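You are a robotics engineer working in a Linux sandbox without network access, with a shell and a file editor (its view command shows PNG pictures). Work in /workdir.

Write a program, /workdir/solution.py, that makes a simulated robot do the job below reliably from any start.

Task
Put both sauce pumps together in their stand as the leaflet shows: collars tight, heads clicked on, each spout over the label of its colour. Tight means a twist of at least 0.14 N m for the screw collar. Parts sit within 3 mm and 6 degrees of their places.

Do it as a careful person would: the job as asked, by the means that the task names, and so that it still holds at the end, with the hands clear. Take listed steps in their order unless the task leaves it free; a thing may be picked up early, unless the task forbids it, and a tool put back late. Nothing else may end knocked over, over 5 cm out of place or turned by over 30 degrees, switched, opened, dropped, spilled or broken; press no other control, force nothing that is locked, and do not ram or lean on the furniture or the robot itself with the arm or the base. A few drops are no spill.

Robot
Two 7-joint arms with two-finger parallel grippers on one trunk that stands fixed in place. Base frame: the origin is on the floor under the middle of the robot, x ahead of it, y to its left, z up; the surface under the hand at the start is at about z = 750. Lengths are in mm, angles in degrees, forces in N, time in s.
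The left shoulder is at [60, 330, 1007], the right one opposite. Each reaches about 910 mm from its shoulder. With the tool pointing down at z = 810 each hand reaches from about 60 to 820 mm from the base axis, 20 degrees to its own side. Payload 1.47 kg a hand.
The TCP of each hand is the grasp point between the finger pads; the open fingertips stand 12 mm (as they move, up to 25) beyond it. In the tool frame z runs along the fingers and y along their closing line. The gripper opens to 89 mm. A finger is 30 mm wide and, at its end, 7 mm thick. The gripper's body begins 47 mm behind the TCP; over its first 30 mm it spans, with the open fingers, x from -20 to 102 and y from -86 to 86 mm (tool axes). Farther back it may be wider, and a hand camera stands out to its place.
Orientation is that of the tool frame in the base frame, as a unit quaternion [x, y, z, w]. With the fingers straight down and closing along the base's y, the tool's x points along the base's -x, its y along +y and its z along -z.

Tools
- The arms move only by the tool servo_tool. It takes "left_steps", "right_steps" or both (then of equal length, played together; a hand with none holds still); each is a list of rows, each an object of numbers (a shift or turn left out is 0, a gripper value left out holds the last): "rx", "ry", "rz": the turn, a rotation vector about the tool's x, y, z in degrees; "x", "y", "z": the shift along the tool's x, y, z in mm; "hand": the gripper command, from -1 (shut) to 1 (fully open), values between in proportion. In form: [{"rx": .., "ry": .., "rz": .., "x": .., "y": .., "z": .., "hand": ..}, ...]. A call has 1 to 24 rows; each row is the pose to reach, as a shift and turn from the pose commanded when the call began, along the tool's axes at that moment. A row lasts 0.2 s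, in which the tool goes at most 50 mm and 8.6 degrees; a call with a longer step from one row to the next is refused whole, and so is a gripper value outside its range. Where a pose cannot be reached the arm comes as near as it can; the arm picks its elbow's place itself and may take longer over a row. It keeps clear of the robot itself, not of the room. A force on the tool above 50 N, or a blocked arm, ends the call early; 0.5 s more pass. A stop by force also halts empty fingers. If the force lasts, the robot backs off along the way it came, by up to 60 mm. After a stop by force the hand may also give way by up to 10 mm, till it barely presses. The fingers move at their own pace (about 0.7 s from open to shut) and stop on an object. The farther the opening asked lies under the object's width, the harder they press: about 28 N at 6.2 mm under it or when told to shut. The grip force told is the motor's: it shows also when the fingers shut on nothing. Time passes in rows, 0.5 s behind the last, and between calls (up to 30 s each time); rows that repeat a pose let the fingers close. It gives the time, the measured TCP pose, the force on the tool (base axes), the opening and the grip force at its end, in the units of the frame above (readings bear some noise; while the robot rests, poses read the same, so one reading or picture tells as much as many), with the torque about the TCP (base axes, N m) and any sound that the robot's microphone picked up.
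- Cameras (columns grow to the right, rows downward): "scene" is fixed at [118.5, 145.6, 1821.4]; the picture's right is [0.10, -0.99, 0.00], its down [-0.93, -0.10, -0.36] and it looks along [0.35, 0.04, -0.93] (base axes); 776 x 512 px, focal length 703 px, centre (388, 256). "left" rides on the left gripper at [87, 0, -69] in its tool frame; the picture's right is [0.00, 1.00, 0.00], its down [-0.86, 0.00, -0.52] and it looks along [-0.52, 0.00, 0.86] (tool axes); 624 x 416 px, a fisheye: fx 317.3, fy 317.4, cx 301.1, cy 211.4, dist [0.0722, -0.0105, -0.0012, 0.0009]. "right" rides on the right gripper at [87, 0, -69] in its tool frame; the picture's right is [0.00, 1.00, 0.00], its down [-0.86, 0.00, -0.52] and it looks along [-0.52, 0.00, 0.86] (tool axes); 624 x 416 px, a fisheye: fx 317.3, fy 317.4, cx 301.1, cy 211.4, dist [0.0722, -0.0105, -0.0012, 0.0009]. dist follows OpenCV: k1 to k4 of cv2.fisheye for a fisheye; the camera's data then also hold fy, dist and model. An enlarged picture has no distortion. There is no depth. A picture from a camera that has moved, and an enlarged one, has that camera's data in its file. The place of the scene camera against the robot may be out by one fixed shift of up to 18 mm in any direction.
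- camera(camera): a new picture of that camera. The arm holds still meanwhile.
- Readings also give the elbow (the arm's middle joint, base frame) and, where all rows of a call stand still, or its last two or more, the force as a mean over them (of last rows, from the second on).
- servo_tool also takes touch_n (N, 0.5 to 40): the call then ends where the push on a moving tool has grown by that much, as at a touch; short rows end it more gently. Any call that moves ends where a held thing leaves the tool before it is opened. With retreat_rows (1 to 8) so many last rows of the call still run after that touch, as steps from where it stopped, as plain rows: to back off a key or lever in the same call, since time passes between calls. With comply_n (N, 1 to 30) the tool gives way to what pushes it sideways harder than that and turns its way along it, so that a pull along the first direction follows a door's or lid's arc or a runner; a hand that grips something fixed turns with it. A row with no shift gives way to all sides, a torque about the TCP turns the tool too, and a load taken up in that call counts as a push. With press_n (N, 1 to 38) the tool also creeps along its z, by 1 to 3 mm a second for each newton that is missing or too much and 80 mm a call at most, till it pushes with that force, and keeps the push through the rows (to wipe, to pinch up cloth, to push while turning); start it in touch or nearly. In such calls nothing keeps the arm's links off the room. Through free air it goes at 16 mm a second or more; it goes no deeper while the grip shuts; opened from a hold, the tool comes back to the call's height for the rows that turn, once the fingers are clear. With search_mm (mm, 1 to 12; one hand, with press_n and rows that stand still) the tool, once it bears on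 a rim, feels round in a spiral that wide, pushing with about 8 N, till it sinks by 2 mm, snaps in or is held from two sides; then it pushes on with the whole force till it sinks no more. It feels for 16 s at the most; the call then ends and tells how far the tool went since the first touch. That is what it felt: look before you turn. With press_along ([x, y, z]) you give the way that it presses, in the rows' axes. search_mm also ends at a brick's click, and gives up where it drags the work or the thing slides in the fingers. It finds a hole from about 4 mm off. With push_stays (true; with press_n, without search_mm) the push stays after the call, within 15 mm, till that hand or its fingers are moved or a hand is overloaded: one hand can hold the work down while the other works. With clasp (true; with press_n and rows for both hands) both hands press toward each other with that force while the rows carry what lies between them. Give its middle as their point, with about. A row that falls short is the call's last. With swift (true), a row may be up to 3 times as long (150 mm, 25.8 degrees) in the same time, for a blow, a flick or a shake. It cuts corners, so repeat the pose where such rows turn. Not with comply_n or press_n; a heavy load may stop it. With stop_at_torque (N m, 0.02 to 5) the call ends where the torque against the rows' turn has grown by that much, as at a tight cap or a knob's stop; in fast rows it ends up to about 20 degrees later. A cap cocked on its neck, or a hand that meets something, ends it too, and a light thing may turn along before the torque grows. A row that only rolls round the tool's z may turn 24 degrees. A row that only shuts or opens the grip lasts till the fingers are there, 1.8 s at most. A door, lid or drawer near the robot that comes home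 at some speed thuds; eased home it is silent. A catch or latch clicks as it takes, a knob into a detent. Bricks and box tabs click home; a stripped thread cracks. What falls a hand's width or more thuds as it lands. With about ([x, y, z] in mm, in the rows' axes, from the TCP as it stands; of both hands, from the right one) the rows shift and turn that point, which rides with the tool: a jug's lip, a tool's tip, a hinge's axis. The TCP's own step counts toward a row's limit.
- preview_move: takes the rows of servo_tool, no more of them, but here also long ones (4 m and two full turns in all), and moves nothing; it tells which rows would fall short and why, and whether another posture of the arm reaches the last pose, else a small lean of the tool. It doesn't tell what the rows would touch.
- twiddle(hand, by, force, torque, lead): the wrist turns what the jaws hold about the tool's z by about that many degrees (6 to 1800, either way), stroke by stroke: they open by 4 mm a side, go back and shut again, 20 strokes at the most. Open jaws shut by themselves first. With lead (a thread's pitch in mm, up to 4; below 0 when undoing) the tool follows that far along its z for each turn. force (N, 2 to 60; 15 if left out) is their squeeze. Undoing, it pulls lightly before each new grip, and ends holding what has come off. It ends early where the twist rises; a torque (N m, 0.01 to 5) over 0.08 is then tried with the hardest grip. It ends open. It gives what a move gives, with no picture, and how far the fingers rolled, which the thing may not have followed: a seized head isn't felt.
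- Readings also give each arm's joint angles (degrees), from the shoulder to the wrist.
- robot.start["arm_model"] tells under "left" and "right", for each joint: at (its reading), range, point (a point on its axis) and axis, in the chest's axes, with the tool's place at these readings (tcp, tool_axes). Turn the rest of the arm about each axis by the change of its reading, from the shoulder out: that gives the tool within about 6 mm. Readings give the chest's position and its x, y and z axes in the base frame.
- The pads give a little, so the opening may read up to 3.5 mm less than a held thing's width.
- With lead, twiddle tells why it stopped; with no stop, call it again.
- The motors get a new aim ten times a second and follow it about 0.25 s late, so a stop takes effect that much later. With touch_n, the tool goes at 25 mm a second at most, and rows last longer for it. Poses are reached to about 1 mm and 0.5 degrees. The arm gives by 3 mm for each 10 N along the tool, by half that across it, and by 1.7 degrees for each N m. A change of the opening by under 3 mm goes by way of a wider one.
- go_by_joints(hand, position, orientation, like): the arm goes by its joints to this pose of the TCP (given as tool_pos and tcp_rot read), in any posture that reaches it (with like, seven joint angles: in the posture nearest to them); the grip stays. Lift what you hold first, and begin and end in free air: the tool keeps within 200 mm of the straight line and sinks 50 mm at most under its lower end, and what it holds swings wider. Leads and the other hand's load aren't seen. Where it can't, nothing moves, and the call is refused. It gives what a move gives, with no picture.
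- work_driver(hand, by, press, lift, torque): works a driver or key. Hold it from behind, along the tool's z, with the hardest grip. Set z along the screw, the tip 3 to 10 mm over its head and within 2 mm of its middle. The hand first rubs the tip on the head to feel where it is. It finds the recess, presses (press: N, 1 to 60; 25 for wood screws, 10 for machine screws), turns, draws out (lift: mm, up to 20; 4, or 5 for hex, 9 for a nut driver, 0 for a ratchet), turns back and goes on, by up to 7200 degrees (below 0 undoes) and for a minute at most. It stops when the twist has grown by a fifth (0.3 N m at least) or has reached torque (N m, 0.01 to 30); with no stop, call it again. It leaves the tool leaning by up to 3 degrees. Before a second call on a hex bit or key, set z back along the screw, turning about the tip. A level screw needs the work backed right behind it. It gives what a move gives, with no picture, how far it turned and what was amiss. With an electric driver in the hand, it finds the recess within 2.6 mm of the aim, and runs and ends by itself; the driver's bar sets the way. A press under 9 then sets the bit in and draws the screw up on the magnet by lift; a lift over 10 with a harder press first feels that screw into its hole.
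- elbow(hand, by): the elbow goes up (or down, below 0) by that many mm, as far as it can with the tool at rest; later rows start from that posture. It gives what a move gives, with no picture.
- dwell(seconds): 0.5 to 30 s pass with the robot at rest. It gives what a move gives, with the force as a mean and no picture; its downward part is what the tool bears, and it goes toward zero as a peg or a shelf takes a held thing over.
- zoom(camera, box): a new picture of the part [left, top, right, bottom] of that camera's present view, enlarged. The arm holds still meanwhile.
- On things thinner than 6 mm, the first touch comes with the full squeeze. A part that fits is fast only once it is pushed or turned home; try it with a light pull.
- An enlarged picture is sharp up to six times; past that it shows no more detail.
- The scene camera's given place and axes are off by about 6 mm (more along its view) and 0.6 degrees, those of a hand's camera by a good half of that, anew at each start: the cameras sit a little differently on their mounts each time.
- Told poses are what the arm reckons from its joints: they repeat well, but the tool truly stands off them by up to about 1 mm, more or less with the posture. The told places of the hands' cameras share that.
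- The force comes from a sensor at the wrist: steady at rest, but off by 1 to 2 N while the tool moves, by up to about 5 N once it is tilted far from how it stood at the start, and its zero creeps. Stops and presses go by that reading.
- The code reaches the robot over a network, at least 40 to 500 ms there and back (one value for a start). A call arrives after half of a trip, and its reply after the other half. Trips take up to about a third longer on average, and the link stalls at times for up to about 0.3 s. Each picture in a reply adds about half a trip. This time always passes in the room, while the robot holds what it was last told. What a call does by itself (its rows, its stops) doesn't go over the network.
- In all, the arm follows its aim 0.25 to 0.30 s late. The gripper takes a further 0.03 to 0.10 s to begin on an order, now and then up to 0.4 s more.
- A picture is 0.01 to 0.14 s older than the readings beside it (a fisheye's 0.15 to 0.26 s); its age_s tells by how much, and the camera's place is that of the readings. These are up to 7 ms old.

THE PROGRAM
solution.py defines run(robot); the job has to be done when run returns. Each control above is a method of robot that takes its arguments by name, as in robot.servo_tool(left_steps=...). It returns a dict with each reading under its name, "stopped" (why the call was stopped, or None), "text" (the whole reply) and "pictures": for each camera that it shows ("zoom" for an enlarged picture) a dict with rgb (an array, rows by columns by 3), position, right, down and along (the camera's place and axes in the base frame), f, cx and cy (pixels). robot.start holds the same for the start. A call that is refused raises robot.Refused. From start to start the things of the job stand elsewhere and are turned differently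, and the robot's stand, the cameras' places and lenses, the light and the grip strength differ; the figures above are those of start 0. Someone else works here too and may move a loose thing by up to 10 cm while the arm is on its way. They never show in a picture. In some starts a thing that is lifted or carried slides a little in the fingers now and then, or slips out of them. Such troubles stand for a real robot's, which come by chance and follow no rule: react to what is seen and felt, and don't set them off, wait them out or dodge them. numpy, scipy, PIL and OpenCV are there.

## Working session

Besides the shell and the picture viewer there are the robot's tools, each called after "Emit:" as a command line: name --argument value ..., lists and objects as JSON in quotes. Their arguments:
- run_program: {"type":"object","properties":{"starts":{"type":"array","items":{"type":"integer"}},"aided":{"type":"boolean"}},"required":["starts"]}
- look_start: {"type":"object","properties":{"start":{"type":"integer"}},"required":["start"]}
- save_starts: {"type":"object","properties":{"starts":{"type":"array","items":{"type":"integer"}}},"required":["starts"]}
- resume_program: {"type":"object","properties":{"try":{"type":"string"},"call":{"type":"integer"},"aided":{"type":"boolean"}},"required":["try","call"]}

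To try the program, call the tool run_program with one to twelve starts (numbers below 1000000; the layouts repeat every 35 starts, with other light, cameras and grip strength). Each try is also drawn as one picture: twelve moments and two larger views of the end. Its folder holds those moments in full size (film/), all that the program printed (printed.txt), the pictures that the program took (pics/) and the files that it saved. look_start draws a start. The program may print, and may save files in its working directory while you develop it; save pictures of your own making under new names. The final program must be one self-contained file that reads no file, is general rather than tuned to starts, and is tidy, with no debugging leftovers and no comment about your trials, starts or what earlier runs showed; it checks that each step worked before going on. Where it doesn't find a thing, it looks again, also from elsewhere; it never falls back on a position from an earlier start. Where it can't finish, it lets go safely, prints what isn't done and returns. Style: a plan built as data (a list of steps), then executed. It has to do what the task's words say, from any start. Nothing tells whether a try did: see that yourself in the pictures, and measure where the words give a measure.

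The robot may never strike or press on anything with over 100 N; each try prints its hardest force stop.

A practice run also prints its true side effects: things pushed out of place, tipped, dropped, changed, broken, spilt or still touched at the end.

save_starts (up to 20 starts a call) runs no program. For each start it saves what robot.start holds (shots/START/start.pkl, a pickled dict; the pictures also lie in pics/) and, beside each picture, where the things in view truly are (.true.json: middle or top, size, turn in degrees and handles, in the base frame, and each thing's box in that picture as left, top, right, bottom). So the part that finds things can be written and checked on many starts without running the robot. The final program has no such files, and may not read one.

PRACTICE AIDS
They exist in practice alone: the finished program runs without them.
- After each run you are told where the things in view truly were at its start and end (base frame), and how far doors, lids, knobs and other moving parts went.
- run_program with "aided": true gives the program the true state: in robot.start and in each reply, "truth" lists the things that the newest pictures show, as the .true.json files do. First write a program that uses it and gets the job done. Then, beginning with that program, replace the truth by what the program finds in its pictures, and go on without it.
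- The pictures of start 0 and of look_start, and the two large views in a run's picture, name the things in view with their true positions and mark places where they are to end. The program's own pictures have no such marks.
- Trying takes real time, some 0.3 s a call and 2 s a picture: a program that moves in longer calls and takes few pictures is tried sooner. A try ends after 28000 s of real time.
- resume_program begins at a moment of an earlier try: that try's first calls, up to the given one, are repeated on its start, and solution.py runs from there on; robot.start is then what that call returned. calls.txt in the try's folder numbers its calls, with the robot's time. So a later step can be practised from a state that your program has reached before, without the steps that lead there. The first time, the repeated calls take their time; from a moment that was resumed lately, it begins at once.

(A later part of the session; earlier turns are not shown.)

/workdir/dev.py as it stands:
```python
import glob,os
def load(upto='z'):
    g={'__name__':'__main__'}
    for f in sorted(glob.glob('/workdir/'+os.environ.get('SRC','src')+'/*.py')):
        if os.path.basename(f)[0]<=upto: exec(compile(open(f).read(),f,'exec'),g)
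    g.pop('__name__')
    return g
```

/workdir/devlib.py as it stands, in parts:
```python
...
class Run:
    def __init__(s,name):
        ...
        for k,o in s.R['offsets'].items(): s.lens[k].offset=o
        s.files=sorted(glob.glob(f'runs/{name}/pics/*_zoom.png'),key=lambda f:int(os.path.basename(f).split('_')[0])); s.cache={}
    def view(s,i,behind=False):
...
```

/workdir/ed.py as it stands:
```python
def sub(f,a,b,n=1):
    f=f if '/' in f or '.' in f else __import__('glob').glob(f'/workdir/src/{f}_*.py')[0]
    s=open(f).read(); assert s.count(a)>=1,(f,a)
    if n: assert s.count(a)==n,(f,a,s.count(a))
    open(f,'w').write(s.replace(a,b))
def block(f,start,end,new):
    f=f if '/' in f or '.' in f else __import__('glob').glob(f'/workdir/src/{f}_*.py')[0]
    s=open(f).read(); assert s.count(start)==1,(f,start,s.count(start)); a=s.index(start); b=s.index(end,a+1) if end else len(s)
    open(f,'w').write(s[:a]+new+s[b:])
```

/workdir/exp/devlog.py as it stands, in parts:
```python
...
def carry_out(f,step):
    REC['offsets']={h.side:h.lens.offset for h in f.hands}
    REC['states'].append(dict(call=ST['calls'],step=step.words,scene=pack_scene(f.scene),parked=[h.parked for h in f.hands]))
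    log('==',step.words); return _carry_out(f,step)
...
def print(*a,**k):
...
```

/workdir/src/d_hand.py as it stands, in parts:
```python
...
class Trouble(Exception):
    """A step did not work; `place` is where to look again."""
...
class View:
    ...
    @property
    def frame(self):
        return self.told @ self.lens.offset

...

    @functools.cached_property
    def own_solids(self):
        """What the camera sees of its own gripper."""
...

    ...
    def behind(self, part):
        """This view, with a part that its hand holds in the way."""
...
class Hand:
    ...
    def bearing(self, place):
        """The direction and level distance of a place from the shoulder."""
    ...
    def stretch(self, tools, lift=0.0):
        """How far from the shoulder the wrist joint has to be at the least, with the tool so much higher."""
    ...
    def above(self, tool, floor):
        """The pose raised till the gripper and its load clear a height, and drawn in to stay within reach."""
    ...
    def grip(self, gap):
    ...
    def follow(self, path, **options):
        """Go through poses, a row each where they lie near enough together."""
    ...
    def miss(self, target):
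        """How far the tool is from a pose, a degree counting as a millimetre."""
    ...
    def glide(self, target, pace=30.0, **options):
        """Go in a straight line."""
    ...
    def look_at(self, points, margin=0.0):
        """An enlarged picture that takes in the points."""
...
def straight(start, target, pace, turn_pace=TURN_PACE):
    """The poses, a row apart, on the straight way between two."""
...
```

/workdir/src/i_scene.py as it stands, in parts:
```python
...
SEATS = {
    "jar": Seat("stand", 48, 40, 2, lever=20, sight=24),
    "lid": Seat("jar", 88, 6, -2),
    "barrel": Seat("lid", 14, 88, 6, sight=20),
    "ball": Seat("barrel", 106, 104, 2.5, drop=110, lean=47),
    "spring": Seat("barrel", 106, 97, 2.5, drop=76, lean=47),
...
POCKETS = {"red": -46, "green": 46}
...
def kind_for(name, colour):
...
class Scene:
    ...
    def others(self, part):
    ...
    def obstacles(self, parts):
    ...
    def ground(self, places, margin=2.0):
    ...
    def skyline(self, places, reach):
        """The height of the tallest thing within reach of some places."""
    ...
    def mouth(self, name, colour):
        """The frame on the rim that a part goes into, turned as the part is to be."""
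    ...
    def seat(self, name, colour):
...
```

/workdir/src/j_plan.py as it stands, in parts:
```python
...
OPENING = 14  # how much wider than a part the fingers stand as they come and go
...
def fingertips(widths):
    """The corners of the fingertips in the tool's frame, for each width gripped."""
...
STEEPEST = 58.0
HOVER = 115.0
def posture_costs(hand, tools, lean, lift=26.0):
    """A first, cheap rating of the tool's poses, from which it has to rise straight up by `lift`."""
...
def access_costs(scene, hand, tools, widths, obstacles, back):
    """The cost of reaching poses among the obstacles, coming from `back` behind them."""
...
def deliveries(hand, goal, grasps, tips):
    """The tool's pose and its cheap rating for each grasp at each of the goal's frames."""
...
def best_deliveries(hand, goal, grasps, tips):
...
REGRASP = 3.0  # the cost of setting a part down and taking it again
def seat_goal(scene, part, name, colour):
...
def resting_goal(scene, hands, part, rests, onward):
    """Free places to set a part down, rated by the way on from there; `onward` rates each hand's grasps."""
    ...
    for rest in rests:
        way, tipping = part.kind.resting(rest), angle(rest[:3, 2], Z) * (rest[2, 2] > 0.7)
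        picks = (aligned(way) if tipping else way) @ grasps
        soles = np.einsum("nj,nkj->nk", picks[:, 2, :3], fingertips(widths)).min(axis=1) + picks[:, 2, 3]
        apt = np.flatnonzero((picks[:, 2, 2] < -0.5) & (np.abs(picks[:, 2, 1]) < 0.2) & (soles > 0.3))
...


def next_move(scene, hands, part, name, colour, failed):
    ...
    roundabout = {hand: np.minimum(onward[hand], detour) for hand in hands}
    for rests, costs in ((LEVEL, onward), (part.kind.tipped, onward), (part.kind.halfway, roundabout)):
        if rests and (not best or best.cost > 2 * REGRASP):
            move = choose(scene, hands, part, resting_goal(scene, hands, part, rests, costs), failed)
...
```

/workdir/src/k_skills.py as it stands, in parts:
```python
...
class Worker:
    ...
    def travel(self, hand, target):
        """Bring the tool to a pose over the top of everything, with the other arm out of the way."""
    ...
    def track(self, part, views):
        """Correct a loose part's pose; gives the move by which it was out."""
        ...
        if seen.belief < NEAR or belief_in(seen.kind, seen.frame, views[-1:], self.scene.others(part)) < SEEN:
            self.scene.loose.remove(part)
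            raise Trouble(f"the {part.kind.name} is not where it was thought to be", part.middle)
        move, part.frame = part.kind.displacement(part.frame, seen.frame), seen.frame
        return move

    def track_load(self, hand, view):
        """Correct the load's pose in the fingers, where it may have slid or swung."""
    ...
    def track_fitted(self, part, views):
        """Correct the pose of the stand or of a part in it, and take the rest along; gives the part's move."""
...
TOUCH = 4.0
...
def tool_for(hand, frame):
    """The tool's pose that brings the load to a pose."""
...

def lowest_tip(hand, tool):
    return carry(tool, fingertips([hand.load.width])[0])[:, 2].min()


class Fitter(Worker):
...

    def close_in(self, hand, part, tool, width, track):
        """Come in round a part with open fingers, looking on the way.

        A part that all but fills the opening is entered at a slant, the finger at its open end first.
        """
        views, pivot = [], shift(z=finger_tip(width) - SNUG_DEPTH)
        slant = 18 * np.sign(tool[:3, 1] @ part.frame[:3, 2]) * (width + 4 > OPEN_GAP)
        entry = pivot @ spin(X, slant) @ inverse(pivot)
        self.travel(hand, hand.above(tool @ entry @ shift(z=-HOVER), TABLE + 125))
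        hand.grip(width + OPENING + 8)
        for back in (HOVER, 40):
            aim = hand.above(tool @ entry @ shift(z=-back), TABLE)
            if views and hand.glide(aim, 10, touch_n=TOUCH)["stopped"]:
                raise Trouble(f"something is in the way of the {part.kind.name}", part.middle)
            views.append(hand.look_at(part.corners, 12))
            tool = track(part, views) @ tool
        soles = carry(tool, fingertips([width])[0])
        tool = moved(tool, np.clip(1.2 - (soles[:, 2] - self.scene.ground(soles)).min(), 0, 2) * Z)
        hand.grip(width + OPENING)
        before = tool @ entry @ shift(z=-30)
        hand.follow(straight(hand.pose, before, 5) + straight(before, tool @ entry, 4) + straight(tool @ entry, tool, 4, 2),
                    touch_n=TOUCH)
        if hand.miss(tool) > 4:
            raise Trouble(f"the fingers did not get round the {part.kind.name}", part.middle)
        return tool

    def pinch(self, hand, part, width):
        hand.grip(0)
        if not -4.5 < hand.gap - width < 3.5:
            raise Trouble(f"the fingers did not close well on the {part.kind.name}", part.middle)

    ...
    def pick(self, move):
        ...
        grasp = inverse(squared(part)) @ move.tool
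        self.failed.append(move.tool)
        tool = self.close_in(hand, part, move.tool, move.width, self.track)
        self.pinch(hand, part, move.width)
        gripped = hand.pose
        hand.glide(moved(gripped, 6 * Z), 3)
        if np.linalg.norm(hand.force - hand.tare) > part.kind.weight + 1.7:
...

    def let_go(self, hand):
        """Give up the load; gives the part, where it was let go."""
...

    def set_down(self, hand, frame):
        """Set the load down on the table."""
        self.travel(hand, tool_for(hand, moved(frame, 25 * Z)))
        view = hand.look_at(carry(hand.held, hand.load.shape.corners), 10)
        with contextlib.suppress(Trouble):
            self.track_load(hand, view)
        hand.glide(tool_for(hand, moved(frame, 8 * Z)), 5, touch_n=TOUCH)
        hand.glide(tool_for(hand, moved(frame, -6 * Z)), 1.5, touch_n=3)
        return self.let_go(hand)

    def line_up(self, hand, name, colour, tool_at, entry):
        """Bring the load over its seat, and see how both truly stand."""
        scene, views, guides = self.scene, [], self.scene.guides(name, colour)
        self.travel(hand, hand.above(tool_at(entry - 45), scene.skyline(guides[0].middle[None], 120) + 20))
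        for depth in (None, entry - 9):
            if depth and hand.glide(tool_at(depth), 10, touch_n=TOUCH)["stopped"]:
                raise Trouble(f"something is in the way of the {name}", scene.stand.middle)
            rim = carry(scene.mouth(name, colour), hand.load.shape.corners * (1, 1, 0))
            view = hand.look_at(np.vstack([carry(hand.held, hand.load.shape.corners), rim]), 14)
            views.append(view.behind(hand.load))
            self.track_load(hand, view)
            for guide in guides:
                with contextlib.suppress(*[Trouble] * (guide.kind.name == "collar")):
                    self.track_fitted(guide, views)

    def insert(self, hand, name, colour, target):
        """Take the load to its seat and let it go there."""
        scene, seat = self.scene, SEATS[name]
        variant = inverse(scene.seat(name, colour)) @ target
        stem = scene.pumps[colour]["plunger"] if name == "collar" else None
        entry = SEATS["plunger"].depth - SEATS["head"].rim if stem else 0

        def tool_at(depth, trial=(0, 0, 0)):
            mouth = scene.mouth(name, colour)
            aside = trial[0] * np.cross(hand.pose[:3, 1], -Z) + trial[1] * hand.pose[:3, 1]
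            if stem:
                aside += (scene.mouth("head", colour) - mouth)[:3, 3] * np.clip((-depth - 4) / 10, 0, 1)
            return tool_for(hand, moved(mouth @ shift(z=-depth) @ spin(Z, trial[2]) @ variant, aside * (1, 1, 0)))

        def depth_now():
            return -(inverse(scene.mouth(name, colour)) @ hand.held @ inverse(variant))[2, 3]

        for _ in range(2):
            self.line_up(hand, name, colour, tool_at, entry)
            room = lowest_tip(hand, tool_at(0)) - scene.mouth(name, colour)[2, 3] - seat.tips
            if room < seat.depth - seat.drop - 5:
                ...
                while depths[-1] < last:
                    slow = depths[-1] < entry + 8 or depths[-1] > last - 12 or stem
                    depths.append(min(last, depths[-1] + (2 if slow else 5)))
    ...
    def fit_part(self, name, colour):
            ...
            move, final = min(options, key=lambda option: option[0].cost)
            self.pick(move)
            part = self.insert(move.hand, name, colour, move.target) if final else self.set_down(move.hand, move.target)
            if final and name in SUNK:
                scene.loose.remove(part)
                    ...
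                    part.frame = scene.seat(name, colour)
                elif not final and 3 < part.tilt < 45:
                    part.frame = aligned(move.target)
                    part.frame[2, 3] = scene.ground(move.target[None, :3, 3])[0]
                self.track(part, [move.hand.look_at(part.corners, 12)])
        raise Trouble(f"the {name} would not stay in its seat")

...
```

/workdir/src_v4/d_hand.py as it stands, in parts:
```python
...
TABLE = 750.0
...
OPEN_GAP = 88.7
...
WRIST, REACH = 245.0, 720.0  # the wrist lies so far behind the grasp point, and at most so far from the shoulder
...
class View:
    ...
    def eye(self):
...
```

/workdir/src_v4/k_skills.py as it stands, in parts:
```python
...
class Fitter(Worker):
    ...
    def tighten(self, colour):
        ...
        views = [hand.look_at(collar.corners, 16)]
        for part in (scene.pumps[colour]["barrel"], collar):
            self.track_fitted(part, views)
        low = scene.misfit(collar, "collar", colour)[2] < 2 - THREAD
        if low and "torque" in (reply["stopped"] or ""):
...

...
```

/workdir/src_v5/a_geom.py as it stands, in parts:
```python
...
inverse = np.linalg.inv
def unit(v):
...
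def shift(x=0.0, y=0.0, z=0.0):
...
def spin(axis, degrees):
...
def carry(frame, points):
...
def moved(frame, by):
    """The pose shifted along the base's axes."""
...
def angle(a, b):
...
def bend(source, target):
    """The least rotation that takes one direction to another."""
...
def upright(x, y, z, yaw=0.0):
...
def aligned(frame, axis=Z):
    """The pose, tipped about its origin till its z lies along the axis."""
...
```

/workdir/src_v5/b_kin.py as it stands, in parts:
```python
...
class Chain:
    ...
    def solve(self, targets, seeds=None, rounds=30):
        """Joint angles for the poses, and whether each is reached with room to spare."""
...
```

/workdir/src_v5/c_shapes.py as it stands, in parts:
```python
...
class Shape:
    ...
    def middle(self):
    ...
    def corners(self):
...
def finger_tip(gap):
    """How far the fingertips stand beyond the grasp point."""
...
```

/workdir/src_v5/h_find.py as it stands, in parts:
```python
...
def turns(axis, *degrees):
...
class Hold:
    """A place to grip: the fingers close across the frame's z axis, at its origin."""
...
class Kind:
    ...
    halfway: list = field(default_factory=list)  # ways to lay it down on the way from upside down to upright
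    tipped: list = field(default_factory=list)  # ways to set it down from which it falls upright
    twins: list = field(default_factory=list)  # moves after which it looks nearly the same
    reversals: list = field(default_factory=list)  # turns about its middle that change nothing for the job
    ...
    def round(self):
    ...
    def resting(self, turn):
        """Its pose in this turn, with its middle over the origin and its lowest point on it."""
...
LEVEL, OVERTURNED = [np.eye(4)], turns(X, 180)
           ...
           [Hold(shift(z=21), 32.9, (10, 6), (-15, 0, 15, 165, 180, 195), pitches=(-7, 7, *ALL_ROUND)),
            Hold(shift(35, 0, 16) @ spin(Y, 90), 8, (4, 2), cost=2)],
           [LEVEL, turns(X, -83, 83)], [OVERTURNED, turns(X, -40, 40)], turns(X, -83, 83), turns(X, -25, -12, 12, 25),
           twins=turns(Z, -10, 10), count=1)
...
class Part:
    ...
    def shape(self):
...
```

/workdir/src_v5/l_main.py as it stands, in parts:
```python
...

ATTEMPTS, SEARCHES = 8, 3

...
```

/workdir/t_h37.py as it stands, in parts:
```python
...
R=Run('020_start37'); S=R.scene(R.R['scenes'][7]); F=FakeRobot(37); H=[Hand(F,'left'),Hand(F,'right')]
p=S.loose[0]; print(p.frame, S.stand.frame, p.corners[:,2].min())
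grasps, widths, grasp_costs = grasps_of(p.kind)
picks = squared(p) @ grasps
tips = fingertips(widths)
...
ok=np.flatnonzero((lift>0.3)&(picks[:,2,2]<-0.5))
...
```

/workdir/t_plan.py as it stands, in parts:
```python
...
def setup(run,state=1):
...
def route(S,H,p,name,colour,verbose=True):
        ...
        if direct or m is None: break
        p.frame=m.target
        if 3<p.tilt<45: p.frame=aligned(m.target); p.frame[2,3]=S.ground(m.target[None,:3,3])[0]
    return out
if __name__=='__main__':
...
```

```bash
cd /workdir && cat src/c_shapes.py | sed -n 95,213p
```

```text
    return np.column_stack([np.cos(turns), np.sin(turns), np.zeros(count)])


def sleeve(radius, *heights):
    return np.vstack([radius * circle(10) + z * Z for z in heights])


def lattice(xs, ys, zs):
    return np.array(list(itertools.product(xs, ys, zs)), float)


def hidden(points, eye, solids):
    """Which points a solid hides from the eye."""
    planes = solids.reshape(-1, 4).astype(np.float32)
    near = points.astype(np.float32) @ planes[:, :3].T + planes[:, 3] + 0.25
    far = planes[:, :3] @ eye.astype(np.float32) + planes[:, 3] + 0.25
    with np.errstate(divide="ignore", invalid="ignore"):
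        crossing = near / (near - far)
    enters = np.where(near > 0, np.where(far < 0, crossing, 2), 0).reshape(len(points), *solids.shape[:2])
    leaves = np.where((near <= 0) & (far > 0), crossing, 1).reshape(enters.shape)
    return (enters.max(axis=2) < leaves.min(axis=2)).any(axis=1)


# Each part's frame has its origin in the middle of its foot, and z up as it sits in the pump.

def stand_shape():
    shape = Shape(6).block((-95, 95), (-62, -47), (0, 48), False).block((-95, 95), (47, 62), (0, 48), False)
    for xs in ((-95, -73), (-19, 19), (73, 95)):
        shape.block(xs, (-47, 47), (0, 48), False)
    shape.outline((-95, 95), (-62, 62), 48).outline((-95, 95), (-62, 62), 0)
    for xs in ((-73, -19), (19, 73)):
        shape.outline(xs, (-47, 47), 48)
    for colour, xs in (("red", (-82, -10)), ("green", (10, 82))):
        shape.outline(xs, (-60, -50), 48).paint(colour, lattice(np.linspace(*xs, 9)[1:-1], [-55], [48]))
    return shape


def jar_shape():
    shape = Shape(5).block((-24, 24), (-44, 44), (0, 3), False)
    for side in (-1, 1):
        shape.block(sorted((23.5 * side, 26 * side)), (-43, 43), (0, 88), False)
        shape.block((-23, 23), sorted((43.5 * side, 46 * side)), (0, 88), False)
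    for x, y in itertools.product((-22, 22), (-42, 42)):
        shape.line((x, y, 0), (x, y, 88), 4)
    shape.outline((-26, 26), (-46, 46), 0, 4).outline((-26, 26), (-46, 46), 88, 4)
    shape.outline((-23.5, 23.5), (-43.5, 43.5), 88, 3)
    shape.solid(np.vstack([-np.eye(3), np.eye(3)]), np.repeat([(-24, -44, 0), (24, 44, 87)], 3, axis=0))
    return shape.paint("white", lattice((-26, 26), (-30, 0, 30), (50, 78)), lattice((-12, 12), (-46, 46), (50, 78)),
                       lattice((-24.8, 24.8), (-30, -10, 10, 30), [88]), lattice((-12, 12), (-44.8, 44.8), [88]))


def lid_shape():
    shape = Shape(4).block((-27, 27), (-47, 47), (6, 14)).ring(14.3, 14).ring(14.3, 6)
    for side in (-1, 1):
        shape.block((-22.3, 22.3), sorted((18 * side, 42.4 * side)), (0, 6))
        shape.block((-20, 20), sorted((19 * side, 23.3 * side)), (14, 18.6))
    return shape.paint("black", lattice((-20, 0, 20), (-40, -30, 30, 40), (0, 14)),
                       lattice((-21, 21), (-10, 10), (6, 14)))


def barrel_shape():
    shape = Shape().post(13.4, 2.5, 88).post(11, 0, 2.5, False).block((-18, 18), (-18, 18), (88, 92))
    shape.post(13.4, 92, 106).ring(13.4, 106).ring(11.3, 106).ring(13.4, 2.5)
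    return shape.paint("steel", sleeve(13.4, 15, 35, 55, 75), lattice((-15, 15), (-15, 15), [92]))


def ball_shape():
    shape = Shape().post(5, 2.5, 11.5, False).post(7, 6.5, 7.5, False).post(2, 0, 14, False)
    shape.curve(np.tile(7 * Z, (16, 1)), circle(32)[:16], 7)
    return shape.paint("blue", sleeve(6.2, 3.5, 10.5), sleeve(3.2, 0.7, 13.3))


def spring_shape():
    shape = Shape().post(9.3, 0, 62, False)
    turns = np.arange(0, 9.5, 1 / 14)
    rise = np.interp(turns, (0, 0.75, 8.75, 9.5), (0.6, 1.8, 60.2, 61.4))
    coil = np.column_stack([8.7 * np.cos(2 * math.pi * turns), 8.7 * np.sin(2 * math.pi * turns), rise])
    shape.solids = shape.solids[:0]
    return shape.curve(coil, np.gradient(coil, axis=0), 0.63).paint("steel", coil[::3])


def plunger_shape():
    shape = Shape(2.5).post(8.5, 0, 2.5, False).post(10.15, 2.5, 12).post(5, 12, 66).post(3.8, 66, 68, False)
    shape.ring(10.15, 2.5).ring(10.15, 7.5).ring(10.15, 12).ring(5, 66).ring(3.8, 68)
    return shape.paint("white", sleeve(5, 25, 40, 55), sleeve(7.8, 12), sleeve(2, 68))


def collar_shape():
    shape = Shape(2.5).post(18.7, 0, 14).post(18.2, 14, 16, False)
    shape.ring(18.7, 0).ring(14, 0).ring(18.2, 16).ring(5.5, 16)
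    return shape.paint("black", sleeve(9, 16), sleeve(15, 0, 16), sleeve(18.7, 8))


def head_shape(colour):
    shape = Shape(2.5).post(13.9, 0, 19).post(16.45, 19, 23).ring(13.9, 0).ring(16.45, 19).ring(16.45, 23)
    shape.post(8, 23, 25, False).rod(4.05, (15, 0, 16), (49, 0, 16)).rod(4.05, (52, 0, 14), (59.5, 0, 5))
    return shape.paint(colour, sleeve(10, 0, 24), sleeve(14, 9), lattice((24, 34, 44), [0], (12, 20)),
                       lattice((24, 34, 44), (-4, 4), [16]))


def finger_tip(gap):
    """How far the fingertips stand beyond the grasp point."""
    return math.sqrt(55 ** 2 - (gap / 2 - 8.9) ** 2) - 30.04


@functools.lru_cache(maxsize=None)
def gripper_shape(gap):
    """The gripper, its camera and the wrist, in the tool's frame."""
    half, tip = gap / 2, finger_tip(gap)
    shape = Shape()
    for side in (-1, 1):
        shape.block((-15, 15), sorted((side * half, side * (half + 7))), (tip - 40, tip), False)
        shape.block((-9, 9), sorted((side * half, side * (half + 13))), (tip - 40, tip - 9), False)
        knuckle, elbow = np.array([0, side * (half + 12), tip - 46]), (0, side * (47 + 0.75 * half), tip - 70)
        shape.rod(11, knuckle, elbow, False).rod(11, knuckle + 6 * Z, (0, side * 20, -70), False)
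        shape.rod(10, elbow, (0, side * 35, -105), False)
    shape.block((-22, 30), (-52, 52), (-100, -47), False).block((-38, 38), (-52, 52), (-170, -100), False)
    shape.block((-57, -31), (-16, 16), (-118, -82), False).rod(12, (37, 0, -122), (85, 0, -92), False)
    return shape.block((74, 112), (-15, 15), (-100, -65), False).post(50, -340, -160, False)
```

```bash
cd /workdir && cat > /tmp/e1.py <<'EOF'
from ed import *
block('k','    def close_in(self, hand, part, tool, width, track):','    def pinch(','''    def close_in(self, hand, part, tool, width, track):
        """Come in round a part with open fingers, looking on the way; gives the tool's pose round it."""
        views = []
        self.travel(hand, hand.above(tool @ shift(z=-HOVER), TABLE + 125))
        hand.grip(width + OPENING + 8)
        for back in (HOVER, 40):
            if views and hand.glide(hand.above(tool @ shift(z=-back), TABLE), 10, touch_n=TOUCH)["stopped"]:
                raise Trouble(f"something is in the way of the {part.kind.name}", part.middle)
            views.append(hand.look_at(part.corners, 12))
            tool = track(part, views) @ tool
        soles = carry(tool, fingertips([width])[0])
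        tool = moved(tool, np.clip(1.2 - (soles[:, 2] - self.scene.ground(soles)).min(), 0, 2) * Z)
        hand.grip(width + OPENING)
        stops = self.snug_way(hand, part, tool) if width + 4 > OPEN_GAP else [tool @ shift(z=-30), tool]
        hand.follow([step for a, b in zip([hand.pose] + stops, stops) for step in straight(a, b, 4, 2)], touch_n=TOUCH)
        if hand.miss(stops[-1]) > 4:
            raise Trouble(f"the fingers did not get round the {part.kind.name}", part.middle)
        return tool

    def snug_way(self, hand, part, tool):
        """The way round a part that all but fills the opening: one finger nudges it along, then the other comes down."""
        side = min((1, -1), key=lambda side: hand.stretch(tool @ spin(X, 8 * side)) + self.chance.uniform(0, 60))
        tip = shift(0, side * OPEN_GAP / 2, finger_tip(OPEN_GAP))
        slant, level = tip @ spin(X, 8 * side) @ inverse(tip), np.eye(4)
        edge = (part.corners[:, 2].max() - 4.5 - lowest_tip(tool, OPEN_GAP)) / tool[2, 2]
        steps = (3.5, edge - 15, slant), (3.5, edge, slant), *[(-2.5, edge, slant)] * 2, *[(-2.5, edge, level)] * 2, (-2.5, 0, level)
        return [tool @ shift(0, side * y, z) @ turn for y, z, turn in steps]

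''')
sub('k','''def lowest_tip(hand, tool):
    return carry(tool, fingertips([hand.load.width])[0])[:, 2].min()''','''def lowest_tip(tool, width):
    return carry(tool, fingertips([width])[0])[:, 2].min()''')
sub('k','lowest_tip(hand, tool_at(0))','lowest_tip(tool_at(0), hand.load.width)')
sub('k','''        self.scene.loose.remove(part)
        self.failed.pop()
''','''        self.scene.loose.remove(part)
''')
sub('k','''        self.failed.append(move.tool)
        tool =''','''        tool =''')
sub('k','''            self.pick(move)
            part = self.insert(move.hand, name, colour, move.target) if final else self.set_down(move.hand, move.target)
''','''            self.failed.append(move.tool)
            self.pick(move)
            part = self.insert(move.hand, name, colour, move.target) if final else self.set_down(move.hand, move.target)
            self.failed.pop()
''')
block('k','    def set_down(self, hand, frame):','    def insert(','''    def set_down(self, hand, frame):
        """Set the load down on the table; one that has swung far in the fingers goes down as it hangs."""
        def tool_at(height):
            tool, planned = tool_for(hand, frame), frame @ hand.load.grasp
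            if angle(tool[:3, 2], planned[:3, 2]) > 30 or hand.stretch(tool) > REACH + 3:
                tool = hand.above(planned, Part(hand.load.kind, frame).corners[:, 2].min())
            return moved(tool, height * Z)

        self.travel(hand, tool_at(25))
        view = hand.look_at(carry(hand.held, hand.load.shape.corners), 10)
        with contextlib.suppress(Trouble):
            self.track_load(hand, view)
        hand.glide(tool_at(8), 5, touch_n=TOUCH)
        hand.glide(tool_at(-6), 1.5, touch_n=3)
        return self.let_go(hand)

    def line_up(self, hand, name, colour, tool_at):
        """Bring the load over its seat and see how both truly stand: first from beside it, then from just above it."""
        scene, views, guides, entry = self.scene, [], self.scene.guides(name, colour), -SEATS[name].stem
        floor = scene.skyline(guides[0].middle[None], 170) + 20
        over = tool_at(entry - 45)
        self.travel(hand, hand.above(moved(over, -55 * unit(over[:3, 0] * (1, 1, 0))), floor))
        for near in (False, True):
            if near:
                hand.glide(hand.above(tool_at(entry - 45), floor))
                if hand.glide(tool_at(entry - 9), 10, touch_n=TOUCH)["stopped"]:
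                    raise Trouble(f"something is in the way of the {name}", scene.stand.middle)
            rim = carry(scene.mouth(name, colour), hand.load.shape.corners * (1, 1, 0))
            view = hand.look_at(np.vstack([carry(hand.held, hand.load.shape.corners), rim]), 14)
            views.append(view.behind(hand.load))
            self.track_load(hand, view)
            found = [self.track_guide(guide, views) for guide in guides]
        if not any(found):
            raise Trouble(f"the {guides[0].kind.name} is not where it was thought to be", scene.stand.middle)

    def track_guide(self, part, views):
        """As `track_fitted`, but only tells whether the part was seen."""
        try:
            self.track_fitted(part, views)
        except Trouble:
            return False
        return True

''')
sub('k','''        stem = scene.pumps[colour]["plunger"] if name == "collar" else None
        entry = SEATS["plunger"].depth - SEATS["head"].rim if stem else 0
''','''        entry = -seat.stem
''')
sub('k','            if stem:\n','            if seat.stem:\n')
sub('k','or depths[-1] > last - 12 or stem','or depths[-1] > last - 12 or seat.stem')
sub('k','self.line_up(hand, name, colour, tool_at, entry)','self.line_up(hand, name, colour, tool_at)')
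sub('k','''        with contextlib.suppress(Trouble):
            self.track_fitted(scene.pumps[colour]["barrel"], views)
            self.track_fitted(collar, views)
''','''        for part in (scene.pumps[colour]["barrel"], collar):
            self.track_guide(part, views)
''')
sub('h','''            Hold(shift(35, 0, 16) @ spin(Y, 90), 8, (4, 2), cost=2)],''','''            Hold(shift(z=4), 27.8, (5, 3), (0, 90, 180, 270), 1.5),
            Hold(shift(35, 0, 16) @ spin(Y, 90), 8, (4, 2), cost=2)],''')
sub('l','ATTEMPTS, SEARCHES = 8, 3','ATTEMPTS, SEARCHES = 12, 3')
sub('exp/devlog.py',"    REC['offsets']={h.side:h.lens.offset for h in f.hands}\n","    REC['offsets']={h.side:h.lens.offset for h in f.hands}; REC['gains']={h.side:h.lens.gains for h in f.hands}\n")
sub('devlib.py',"        s.files=sorted(","        for k,o in s.R.get('gains',{}).items(): s.lens[k].gains=o\n        s.files=sorted(")
EOF
python3 /tmp/e1.py; export OMP_NUM_THREADS=1 OPENBLAS_NUM_THREADS=1; time python3 t_h37.py
```

```text
[[ -1.     0.1   -0.01 677.  ]
 [  0.1    1.    -0.    36.74]
 [  0.01  -0.    -1.   775.96]
 [  0.     0.     0.     1.  ]] [[ -0.13   0.99   0.   654.72]
 [ -0.99  -0.13   0.   204.66]
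 [  0.     0.     1.   750.  ]
 [  0.     0.     0.     1.  ]] 750.8988580814399
3883 382 {np.float64(8.0), np.float64(27.8)}
left [0.04 0.04 0.05 0.05 0.05 0.05 0.1  0.11 0.18 0.19 0.32 0.32 0.32 0.32 0.32 0.34 0.34 0.34 0.42 0.43]
right [0.24 0.26 0.31 0.31 0.32 0.33 0.34 0.34 0.34 0.34 0.34 0.34 0.35 0.35 0.35 0.35 0.36 0.36 0.36 0.37]
['3s None']
real	0m7.261s
user	0m6.223s
sys	0m0.754s
```

```bash
cd /workdir && cat >> t_h37.py <<'EOF'
goal = seat_goal(S, p, 'head','green')
onward = {hand: best_deliveries(hand, goal, grasps, fingertips(widths)) for hand in H}
lean = np.degrees(np.arccos(np.clip(-grasps[:, 2, 2], -1, 1)))
detour = np.where(lean <= STEEPEST, 2 * REGRASP + (lean / 30) ** 2, np.inf)
roundabout = {hand: np.minimum(onward[hand], detour) for hand in H}
for rests,costs in ((LEVEL,onward),(p.kind.tipped,onward),(p.kind.halfway,roundabout)):
    g=resting_goal(S,H,p,rests,costs); print('goal',np.isfinite(g.costs).sum(),g.costs.min())
    print([ (h.side,np.sort(best_deliveries(h,g,grasps[ok],tips[ok]))[:4]) for h in H])
for rest in p.kind.halfway:
    way=p.kind.resting(rest); pk=way@grasps
    soles = np.einsum("nj,nkj->nk", pk[:, 2, :3], fingertips(widths)).min(axis=1) + pk[:, 2, 3]
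    a=(pk[:, 2, 2] < -0.5) & (np.abs(pk[:, 2, 1]) < 0.2) & (soles > 0.3)
    print(a.sum(), np.unique(lean[a].round()), (a&np.isin(np.arange(len(a)),ok)).sum())
    for k in np.flatnonzero(a&(lean<80))[:10]: print(widths[k],lean[k].round(),pk[k,2,:3],soles[k])
EOF
export OMP_NUM_THREADS=1 OPENBLAS_NUM_THREADS=1; time python3 t_h37.py | tail -32
```

```text
3883 382 {np.float64(8.0), np.float64(27.8)}
left [0.04 0.04 0.05 0.05 0.05 0.05 0.1  0.11 0.18 0.19 0.32 0.32 0.32 0.32 0.32 0.34 0.34 0.34 0.42 0.43]
right [0.24 0.26 0.31 0.31 0.32 0.33 0.34 0.34 0.34 0.34 0.34 0.34 0.35 0.35 0.35 0.35 0.36 0.36 0.36 0.37]
['3s None']
goal 60 4.492469485442756
[('left', array([inf, inf, inf, inf])), ('right', array([inf, inf, inf, inf]))]
goal 240 5.992438602088343
[('left', array([inf, inf, inf, inf])), ('right', array([inf, inf, inf, inf]))]
goal 141 17.119045993920928
[('left', array([20.13, 20.13, 20.13, 20.13])), ('right', array([20.7, 20.7, 20.7, 20.7]))]
145 [ 45.  60.  75.  76.  77.  79.  90. 105. 135.] 6
27.8 45.0 [-0.62  0.   -0.79] 8.096644374086278
27.8 60.0 [-0.39  0.   -0.92] 8.333895262203228
27.8 75.0 [-0.14  0.   -0.99] 8.991311295874418
27.8 75.0 [ 0.14 -0.   -0.99] 8.991311295874414
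27.8 60.0 [ 0.39 -0.   -0.92] 8.333895262203228
27.8 45.0 [ 0.62 -0.   -0.79] 8.096644374086278
27.8 45.0 [-0.62  0.   -0.79] 9.672665881299732
27.8 60.0 [-0.39  0.   -0.92] 10.174904969108113
27.8 75.0 [-0.14  0.   -0.99] 10.971847433357553
27.8 75.0 [ 0.14 -0.   -0.99] 10.971847433357556
145 [ 45.  60.  75.  76.  77.  79.  90. 105. 135.] 6
27.8 45.0 [-0.62  0.   -0.79] 8.096644374086278
27.8 60.0 [-0.39  0.   -0.92] 8.333895262203228
27.8 75.0 [-0.14  0.   -0.99] 8.991311295874418
27.8 75.0 [ 0.14 -0.   -0.99] 8.991311295874414
27.8 60.0 [ 0.39 -0.   -0.92] 8.333895262203228
27.8 45.0 [ 0.62 -0.   -0.79] 8.096644374086278
27.8 45.0 [-0.62  0.   -0.79] 9.672665881299732
27.8 60.0 [-0.39  0.   -0.92] 10.174904969108113
27.8 75.0 [-0.14  0.   -0.99] 10.971847433357553
27.8 75.0 [ 0.14 -0.   -0.99] 10.971847433357556
real	0m8.948s
user	0m8.216s
sys	0m0.646s
```

```bash
cd /workdir && cat >> t_h37.py <<'EOF'
h=H[0]; b=best_deliveries(h,g,grasps[ok],tips[ok]); ks=ok[np.isfinite(b)]
print(ks,b[np.isfinite(b)],grasp_costs[ks],(picks[ks,2,1]/0.25)**2)
print(posture_costs(h,picks[ks],STEEPEST), access_costs(S,h,picks[ks],widths[ks],obst,HOVER))
print([angle(t[:3,2],-Z) for t in picks[ks]], h.stretch(picks[ks]))
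EOF
export OMP_NUM_THREADS=1 OPENBLAS_NUM_THREADS=1; time python3 t_h37.py | tail -6
```

```text
27.8 60.0 [-0.39  0.   -0.92] 10.174904969108113
27.8 75.0 [-0.14  0.   -0.99] 10.971847433357553
27.8 75.0 [ 0.14 -0.   -0.99] 10.971847433357556
[1785 1791 1816 1822 1853 1884 1909 1940 1983 2020 2045 2082] [20.13 20.14 20.14 20.13 20.14 20.13 20.13 20.14 20.14 20.13 20.13 20.14] [2.   2.   2.   2.   2.45 2.45 2.45 2.45 3.51 3.51 3.51 3.51] [0. 0. 0. 0. 0. 0. 0. 0. 0. 0. 0. 0.]
[ inf 2.29 2.29  inf 2.29  inf  inf 2.29 2.29  inf  inf 2.29] [inf inf inf inf inf inf inf inf inf inf inf inf]
[44.78503335737485, 45.21759200246188, 45.217592002461885, 44.78503335737484, 45.21759200246188, 44.78503335737484, 44.78503335737485, 45.217592002461885, 45.21759200246188, 44.78503335737484, 44.78503335737485, 45.217592002461885] [699.65 571.24 571.24 699.65 571.27 702.17 702.17 571.27 571.34 704.31 704.31 571.34]
real	0m9.361s
user	0m8.451s
sys	0m0.840s
```

```bash
cd /workdir && cat >> t_h37.py <<'EOF'
j,r=h.chain.solve(picks[ks]); print(r, picks[ks][:,2,0]); print(j)
print(h.chain.solve(picks[ks]@shift(z=-HOVER),j,rounds=10)[1])
EOF
export OMP_NUM_THREADS=1 OPENBLAS_NUM_THREADS=1; time python3 t_h37.py | tail -16
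```

```text
[ inf 2.29 2.29  inf 2.29  inf  inf 2.29 2.29  inf  inf 2.29] [inf inf inf inf inf inf inf inf inf inf inf inf]
[44.78503335737485, 45.21759200246188, 45.217592002461885, 44.78503335737484, 45.21759200246188, 44.78503335737484, 44.78503335737485, 45.217592002461885, 45.21759200246188, 44.78503335737484, 44.78503335737485, 45.217592002461885] [699.65 571.24 571.24 699.65 571.27 702.17 702.17 571.27 571.34 704.31 704.31 571.34]
[False  True  True False  True False False  True  True False False  True] [-0.7   0.71 -0.71  0.7   0.71  0.7  -0.7  -0.71  0.71  0.7  -0.7  -0.71]
[[  45.88   91.36  -48.4    30.      8.59  106.25  -66.63]
 [  11.54   52.85    0.71   76.4    54.2    59.52 -116.2 ]
 [  11.54   52.88    0.71   76.35   54.19   59.54   63.82]
 [  45.85   91.37  -48.39   30.      8.57  106.27  113.37]
 [  11.16   53.23    0.72   76.39   54.22   59.54 -116.74]
 [  45.98   92.23  -48.96   30.      9.28  106.81  113.54]
 [  46.     92.22  -48.94   30.      9.27  106.79  -66.45]
 [  11.15   53.27    0.72   76.34   54.21   59.55   63.28]
 [  10.84   53.56    0.73   76.36   54.23   59.55 -117.18]
 [  46.06   92.86  -49.22   30.      9.66  107.26  113.75]
 [  46.08   92.85  -49.21   30.      9.67  107.24  -66.24]
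 [  10.83   53.6     0.73   76.31   54.22   59.57   62.84]]
[False  True  True False  True False False  True  True False False  True]
real	0m9.300s
user	0m8.598s
sys	0m0.647s
```

```bash
cd /workdir && cat >> t_h37.py <<'EOF'
print('RIGHT')
h=H[1]; print(posture_costs(h,picks[ks],STEEPEST), access_costs(S,h,picks[ks],widths[ks],obst,HOVER))
print(picks[ks][:,:3,2]); print(h.stretch(picks[ks]),h.stretch(picks[ks],26))
t,c=deliveries(h,g,grasps[ks],tips[ks]); print(np.isfinite(c).sum(1))
for i in range(len(ks)):
    j=np.argsort(c[i])[:8]; print(c[i,j],access_costs(S,h,t[i,j],widths[ks[i]].repeat(8),g.obstacles,40))
EOF
export OMP_NUM_THREADS=1 OPENBLAS_NUM_THREADS=1; time python3 t_h37.py | sed -n '/RIGHT/,$p'
```

```text
RIGHT
[2.28  inf  inf 2.28  inf 2.28 2.28  inf  inf 2.28 2.28  inf] [ inf  inf  inf 0.05  inf 0.23  inf  inf  inf 0.88  inf  inf]
[[ 0.06  0.7  -0.71]
 [-0.07 -0.71 -0.7 ]
 [-0.07 -0.71 -0.7 ]
 [ 0.06  0.7  -0.71]
 [-0.07 -0.71 -0.7 ]
 [ 0.06  0.7  -0.71]
 [ 0.06  0.7  -0.71]
 [-0.07 -0.71 -0.7 ]
 [-0.07 -0.71 -0.7 ]
 [ 0.06  0.7  -0.71]
 [ 0.06  0.7  -0.71]
 [-0.07 -0.71 -0.7 ]]
[555.59 781.2  781.2  555.59 784.41 554.3  554.3  784.41 787.11 553.28 553.28 787.11] [553.52 781.22 781.22 553.52 784.3  552.05 552.05 784.3  786.89 550.87 550.87 786.89]
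[27 28 28 27 28 27 27 28 28 27 27 28]
[20.72 20.72 20.74 20.78 20.8  20.8  20.8  20.81] [ 0.37  0.19  9.38  0.25 20.85  0.58  0.56  0.09]
[20.71 20.71 20.71 20.72 20.73 20.79 20.8  20.82] [inf inf inf inf inf inf inf inf]
[20.71 20.71 20.71 20.72 20.73 20.79 20.8  20.82] [15.32  0.01  6.06  0.38  0.16  0.46  0.36  0.63]
[20.72 20.72 20.74 20.78 20.8  20.8  20.8  20.81] [inf inf inf inf inf inf inf inf]
[20.7  20.7  20.71 20.72 20.73 20.78 20.79 20.81] [inf inf inf inf inf inf inf inf]
[20.72 20.72 20.73 20.77 20.79 20.79 20.8  20.8 ] [inf inf inf inf inf inf inf inf]
[20.72 20.72 20.73 20.77 20.79 20.79 20.8  20.8 ] [ 0.35  0.17  7.55  0.22 20.55  0.57  0.43  0.04]
[20.7  20.7  20.71 20.72 20.73 20.78 20.79 20.81] [15.3   0.01  7.25  0.36  0.14  0.42  0.35  0.62]
[20.7  20.7  20.71 20.72 20.73 20.78 20.79 20.81] [inf inf inf inf inf inf inf inf]
[20.72 20.72 20.73 20.77 20.79 20.79 20.8  20.8 ] [inf inf inf inf inf inf inf inf]
[20.72 20.72 20.73 20.77 20.79 20.79 20.8  20.8 ] [ 0.33  0.15  6.04  0.19 20.18  0.56  0.4   0.  ]
[20.7  20.7  20.71 20.72 20.73 20.78 20.79 20.81] [15.17  0.01  6.28  0.34  0.12  0.38  0.35  0.62]
real	0m10.429s
user	0m9.526s
sys	0m0.745s
```

```bash
cd /workdir && cat > /tmp/e2.py <<'EOF'
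from ed import *
sub('h','''    tipped: list = field(default_factory=list)  # ways to set it down from which it falls upright
''','''    tipped: list = field(default_factory=list)  # ways to set it down from which it falls upright or halfway
''')
sub('h','''    @functools.cached_property
    def tumbled(self):''','''    def settled(self, frame):
        """The pose that it falls into when it is let go in this one."""
        rests = np.array(LEVEL + self.halfway)[:, None] @ self.symmetries
        ups = rests[..., 2, :3].reshape(-1, 3) @ frame[:3, :3].T
        corners = carry(frame, self.shape.corners)
        pivot = shift(*corners[corners[:, 2].argmin()])
        frame = pivot @ bend(ups[ups[:, 2].argmax()], Z) @ inverse(pivot) @ frame
        return moved(frame, (pivot[2, 3] - carry(frame, self.shape.corners)[:, 2].min()) * Z)

    @functools.cached_property
    def tumbled(self):''')
sub('h','turns(X, -25, -12, 12, 25),','turns(X, -110, -25, -12, 12, 25, 110),')
sub('j','''        way, tipping = part.kind.resting(rest), angle(rest[:3, 2], Z) * (rest[2, 2] > 0.7)
        picks = (aligned(way) if tipping else way) @ grasps
''','''        way = part.kind.resting(rest)
        picks, tipping = part.kind.settled(way) @ grasps, angle(part.kind.settled(way)[2, :3], way[2, :3])
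''')
sub('j','''    for rests, costs in ((LEVEL, onward), (part.kind.tipped, onward), (part.kind.halfway, roundabout)):
''','''    for rests, costs in ((LEVEL, onward), (part.kind.tipped + part.kind.halfway, roundabout)):
''')
sub('k','''                elif not final and 3 < part.tilt < 45:
                    part.frame = aligned(move.target)
                    part.frame[2, 3] = scene.ground(move.target[None, :3, 3])[0]
''','''                elif not final:
                    part.frame = kind.settled(part.frame)
''')
sub('t_plan.py','''        p.frame=m.target
        if 3<p.tilt<45: p.frame=aligned(m.target); p.frame[2,3]=S.ground(m.target[None,:3,3])[0]
''','''        p.frame=p.kind.settled(m.target)
''')
EOF
python3 /tmp/e2.py
cat > t_mc.py <<'EOF'
from t_plan import *
RUNS=['020_start%d'%k for k in (36,37,41,42,43,46,49,53,59,66)]+['019_start10','019_start20']
RESTS={'jar':[spin(X,0),spin(X,90),spin(Y,90),spin(X,180)],'lid':[spin(X,0),spin(X,180)],'barrel':[spin(Y,87),spin(X,180)],'ball':[spin(X,0)],
 'spring':[spin(Y,90)],'plunger':[spin(Y,92),spin(X,180)],'collar':[spin(X,0),spin(X,180),spin(Y,90)],'head':[spin(X,0),spin(X,83),spin(X,-83),spin(X,180)]}
def case(seed,only=None):
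    g=np.random.default_rng(seed); run=RUNS[g.integers(len(RUNS))]; S,H=setup(run)
    opts=[(n,k) for n in RESTS for k in range(len(RESTS[n])) if not only or n in only or f'{n}{k}' in only]; name,k=opts[g.integers(len(opts))]; col=list(POCKETS)[g.integers(2)]
    for n,c in itertools.product(SEATS,POCKETS):
        cand=[p for p in S.loose if p.kind is kind_for(n,c)]
        if (n,c)==(name,col): break
        if cand: S.loose.remove(cand[0])
        S.pumps[c][n]=Part(kind_for(n,c),S.seat(n,c))
    if not cand: return None
    p=cand[0]; org=p.middle; tree=spatial.KDTree(S.obstacles(S.others(p)))
    for _ in range(200):
        xy=(org+(S.stand.middle-org)*g.uniform())[:2]+g.normal(0,45,2)
        p.frame=upright(*xy,0,g.uniform(0,360))@p.kind.resting(RESTS[name][k]); gr=S.ground(p.corners)
        if gr.max()>760 or gr.max()!=gr.min(): continue
        p.frame=moved(p.frame,gr.max()*Z)
        if tree.query(p.skin)[0].min()>4: return run,S,H,p,name,k,col,tree.query(p.skin)[0].min()
if __name__=='__main__':
    only=sys.argv[3:]
    for seed in range(int(sys.argv[1]),int(sys.argv[2])):
        c=case(seed,only)
        if not c: continue
        run,S,H,p,name,k,col,room=c; at=p.middle.round(); r=route(S,H,p,name,col)
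        costs=[float(x.split()[1]) for x in r if 'None' not in x]
        print(seed,'FAIL' if 'None' in r[-1] or len(r)==5 else 'ok',f'{name}{k}',run[4:],at,f'room {room:.0f} r',[round(h.bearing(at)[1]) for h in H],'|',' | '.join(r),flush=True)
EOF
export OMP_NUM_THREADS=1 OPENBLAS_NUM_THREADS=1; (timeout 500 python3 t_mc.py 0 100 > /tmp/mc1.txt 2>&1 &) ; timeout 500 python3 t_mc.py 100 200 > /tmp/mc2.txt 2>&1; sleep 2; cat /tmp/mc1.txt /tmp/mc2.txt | awk '{print $3,$2}' | sort | uniq -c;  grep -h -A3 "Trace" /tmp/mc?.txt; grep -h FAIL /tmp/mc?.txt | cut -c1-260
```

```text
      5 ball0 ok
      7 barrel0 ok
     11 barrel1 ok
     14 collar0 ok
     13 collar1 FAIL
      3 collar2 FAIL
      6 collar2 ok
     13 head0 ok
     12 head1 ok
     16 head2 ok
     12 head3 ok
     10 jar0 ok
      9 jar1 ok
      3 jar2 FAIL
      5 jar2 ok
      8 jar3 ok
     11 lid0 ok
      6 lid1 ok
     15 plunger0 ok
      9 plunger1 ok
      1 spring0 FAIL
     11 spring0 ok
15 FAIL collar1 start20 [492. 522. 758.] room 5 r [473, 955] | 2s None
23 FAIL collar1 start36 [ 527. -189.  766.] room 25 r [698, 488] | 2s None
27 FAIL collar1 start36 [ 607. -369.  758.] room 95 r [887, 548] | 2s None
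37 FAIL collar1 start37 [514. -21. 766.] room 40 r [574, 549] | 3s None
38 FAIL spring0 start41 [ 698. -211.  759.] room 21 r [836, 649] | 4s None
40 FAIL collar1 start49 [714. 120. 758.] room 11 r [687, 794] | 1s None
42 FAIL collar2 start37 [672.  76. 769.] room 12 r [663, 734] | 1s None
47 FAIL collar2 start37 [556. 165. 769.] room 5 r [523, 701] | 2s None
56 FAIL collar1 start43 [756.  61. 758.] room 23 r [746, 798] | 1s None
80 FAIL collar1 start10 [503. 122. 758.] room 139 r [489, 633] | 2s None
84 FAIL collar1 start53 [512.  95. 758.] room 12 r [509, 621] | 2s None
96 FAIL collar1 start66 [695.   2. 758.] room 21 r [715, 717] | 2s None
114 FAIL collar1 start37 [558.  30. 758.] room 35 r [581, 615] | 2s None
115 FAIL collar1 start53 [476.  99. 758.] room 18 r [476, 598] | 3s None
132 FAIL jar2 start10 [874. 632. 776.] room 61 r [868, 1260] | 1s None
136 FAIL jar2 start20 [855. 284. 776.] room 30 r [797, 1005] | 1s 26.7 l w88.0 lean 30->30 tip [-10.   9.  44.] to [166. 707. 784.] t90 | 1s 22.0 l w88.0 lean 0->0 tip [-8. -0. 44.] to [166. 707. 784.] t90 | 2s 22.0 l w88.0 lean 0->0 tip [-8. -0. 44.] to [166.
141 FAIL collar1 start43 [ 733. -157.  758.] room 12 r [831, 695] | 2s None
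156 FAIL jar2 start20 [351. 694. 776.] room 20 r [466, 1065] | 2s 22.4 l w88.0 lean 0->0 tip [-8.  0. 44.] to [166. 707. 784.] t90 | 2s 22.0 l w88.0 lean 0->0 tip [-8. -0. 44.] to [166. 707. 784.] t90 | 2s 22.0 l w88.0 lean 0->0 tip [-8. -0. 44.] to [166. 707.
166 FAIL collar1 start20 [558. 335. 766.] room 6 r [498, 831] | 2s None
178 FAIL collar2 start49 [680. 114. 769.] room 5 r [656, 763] | 1s None
```

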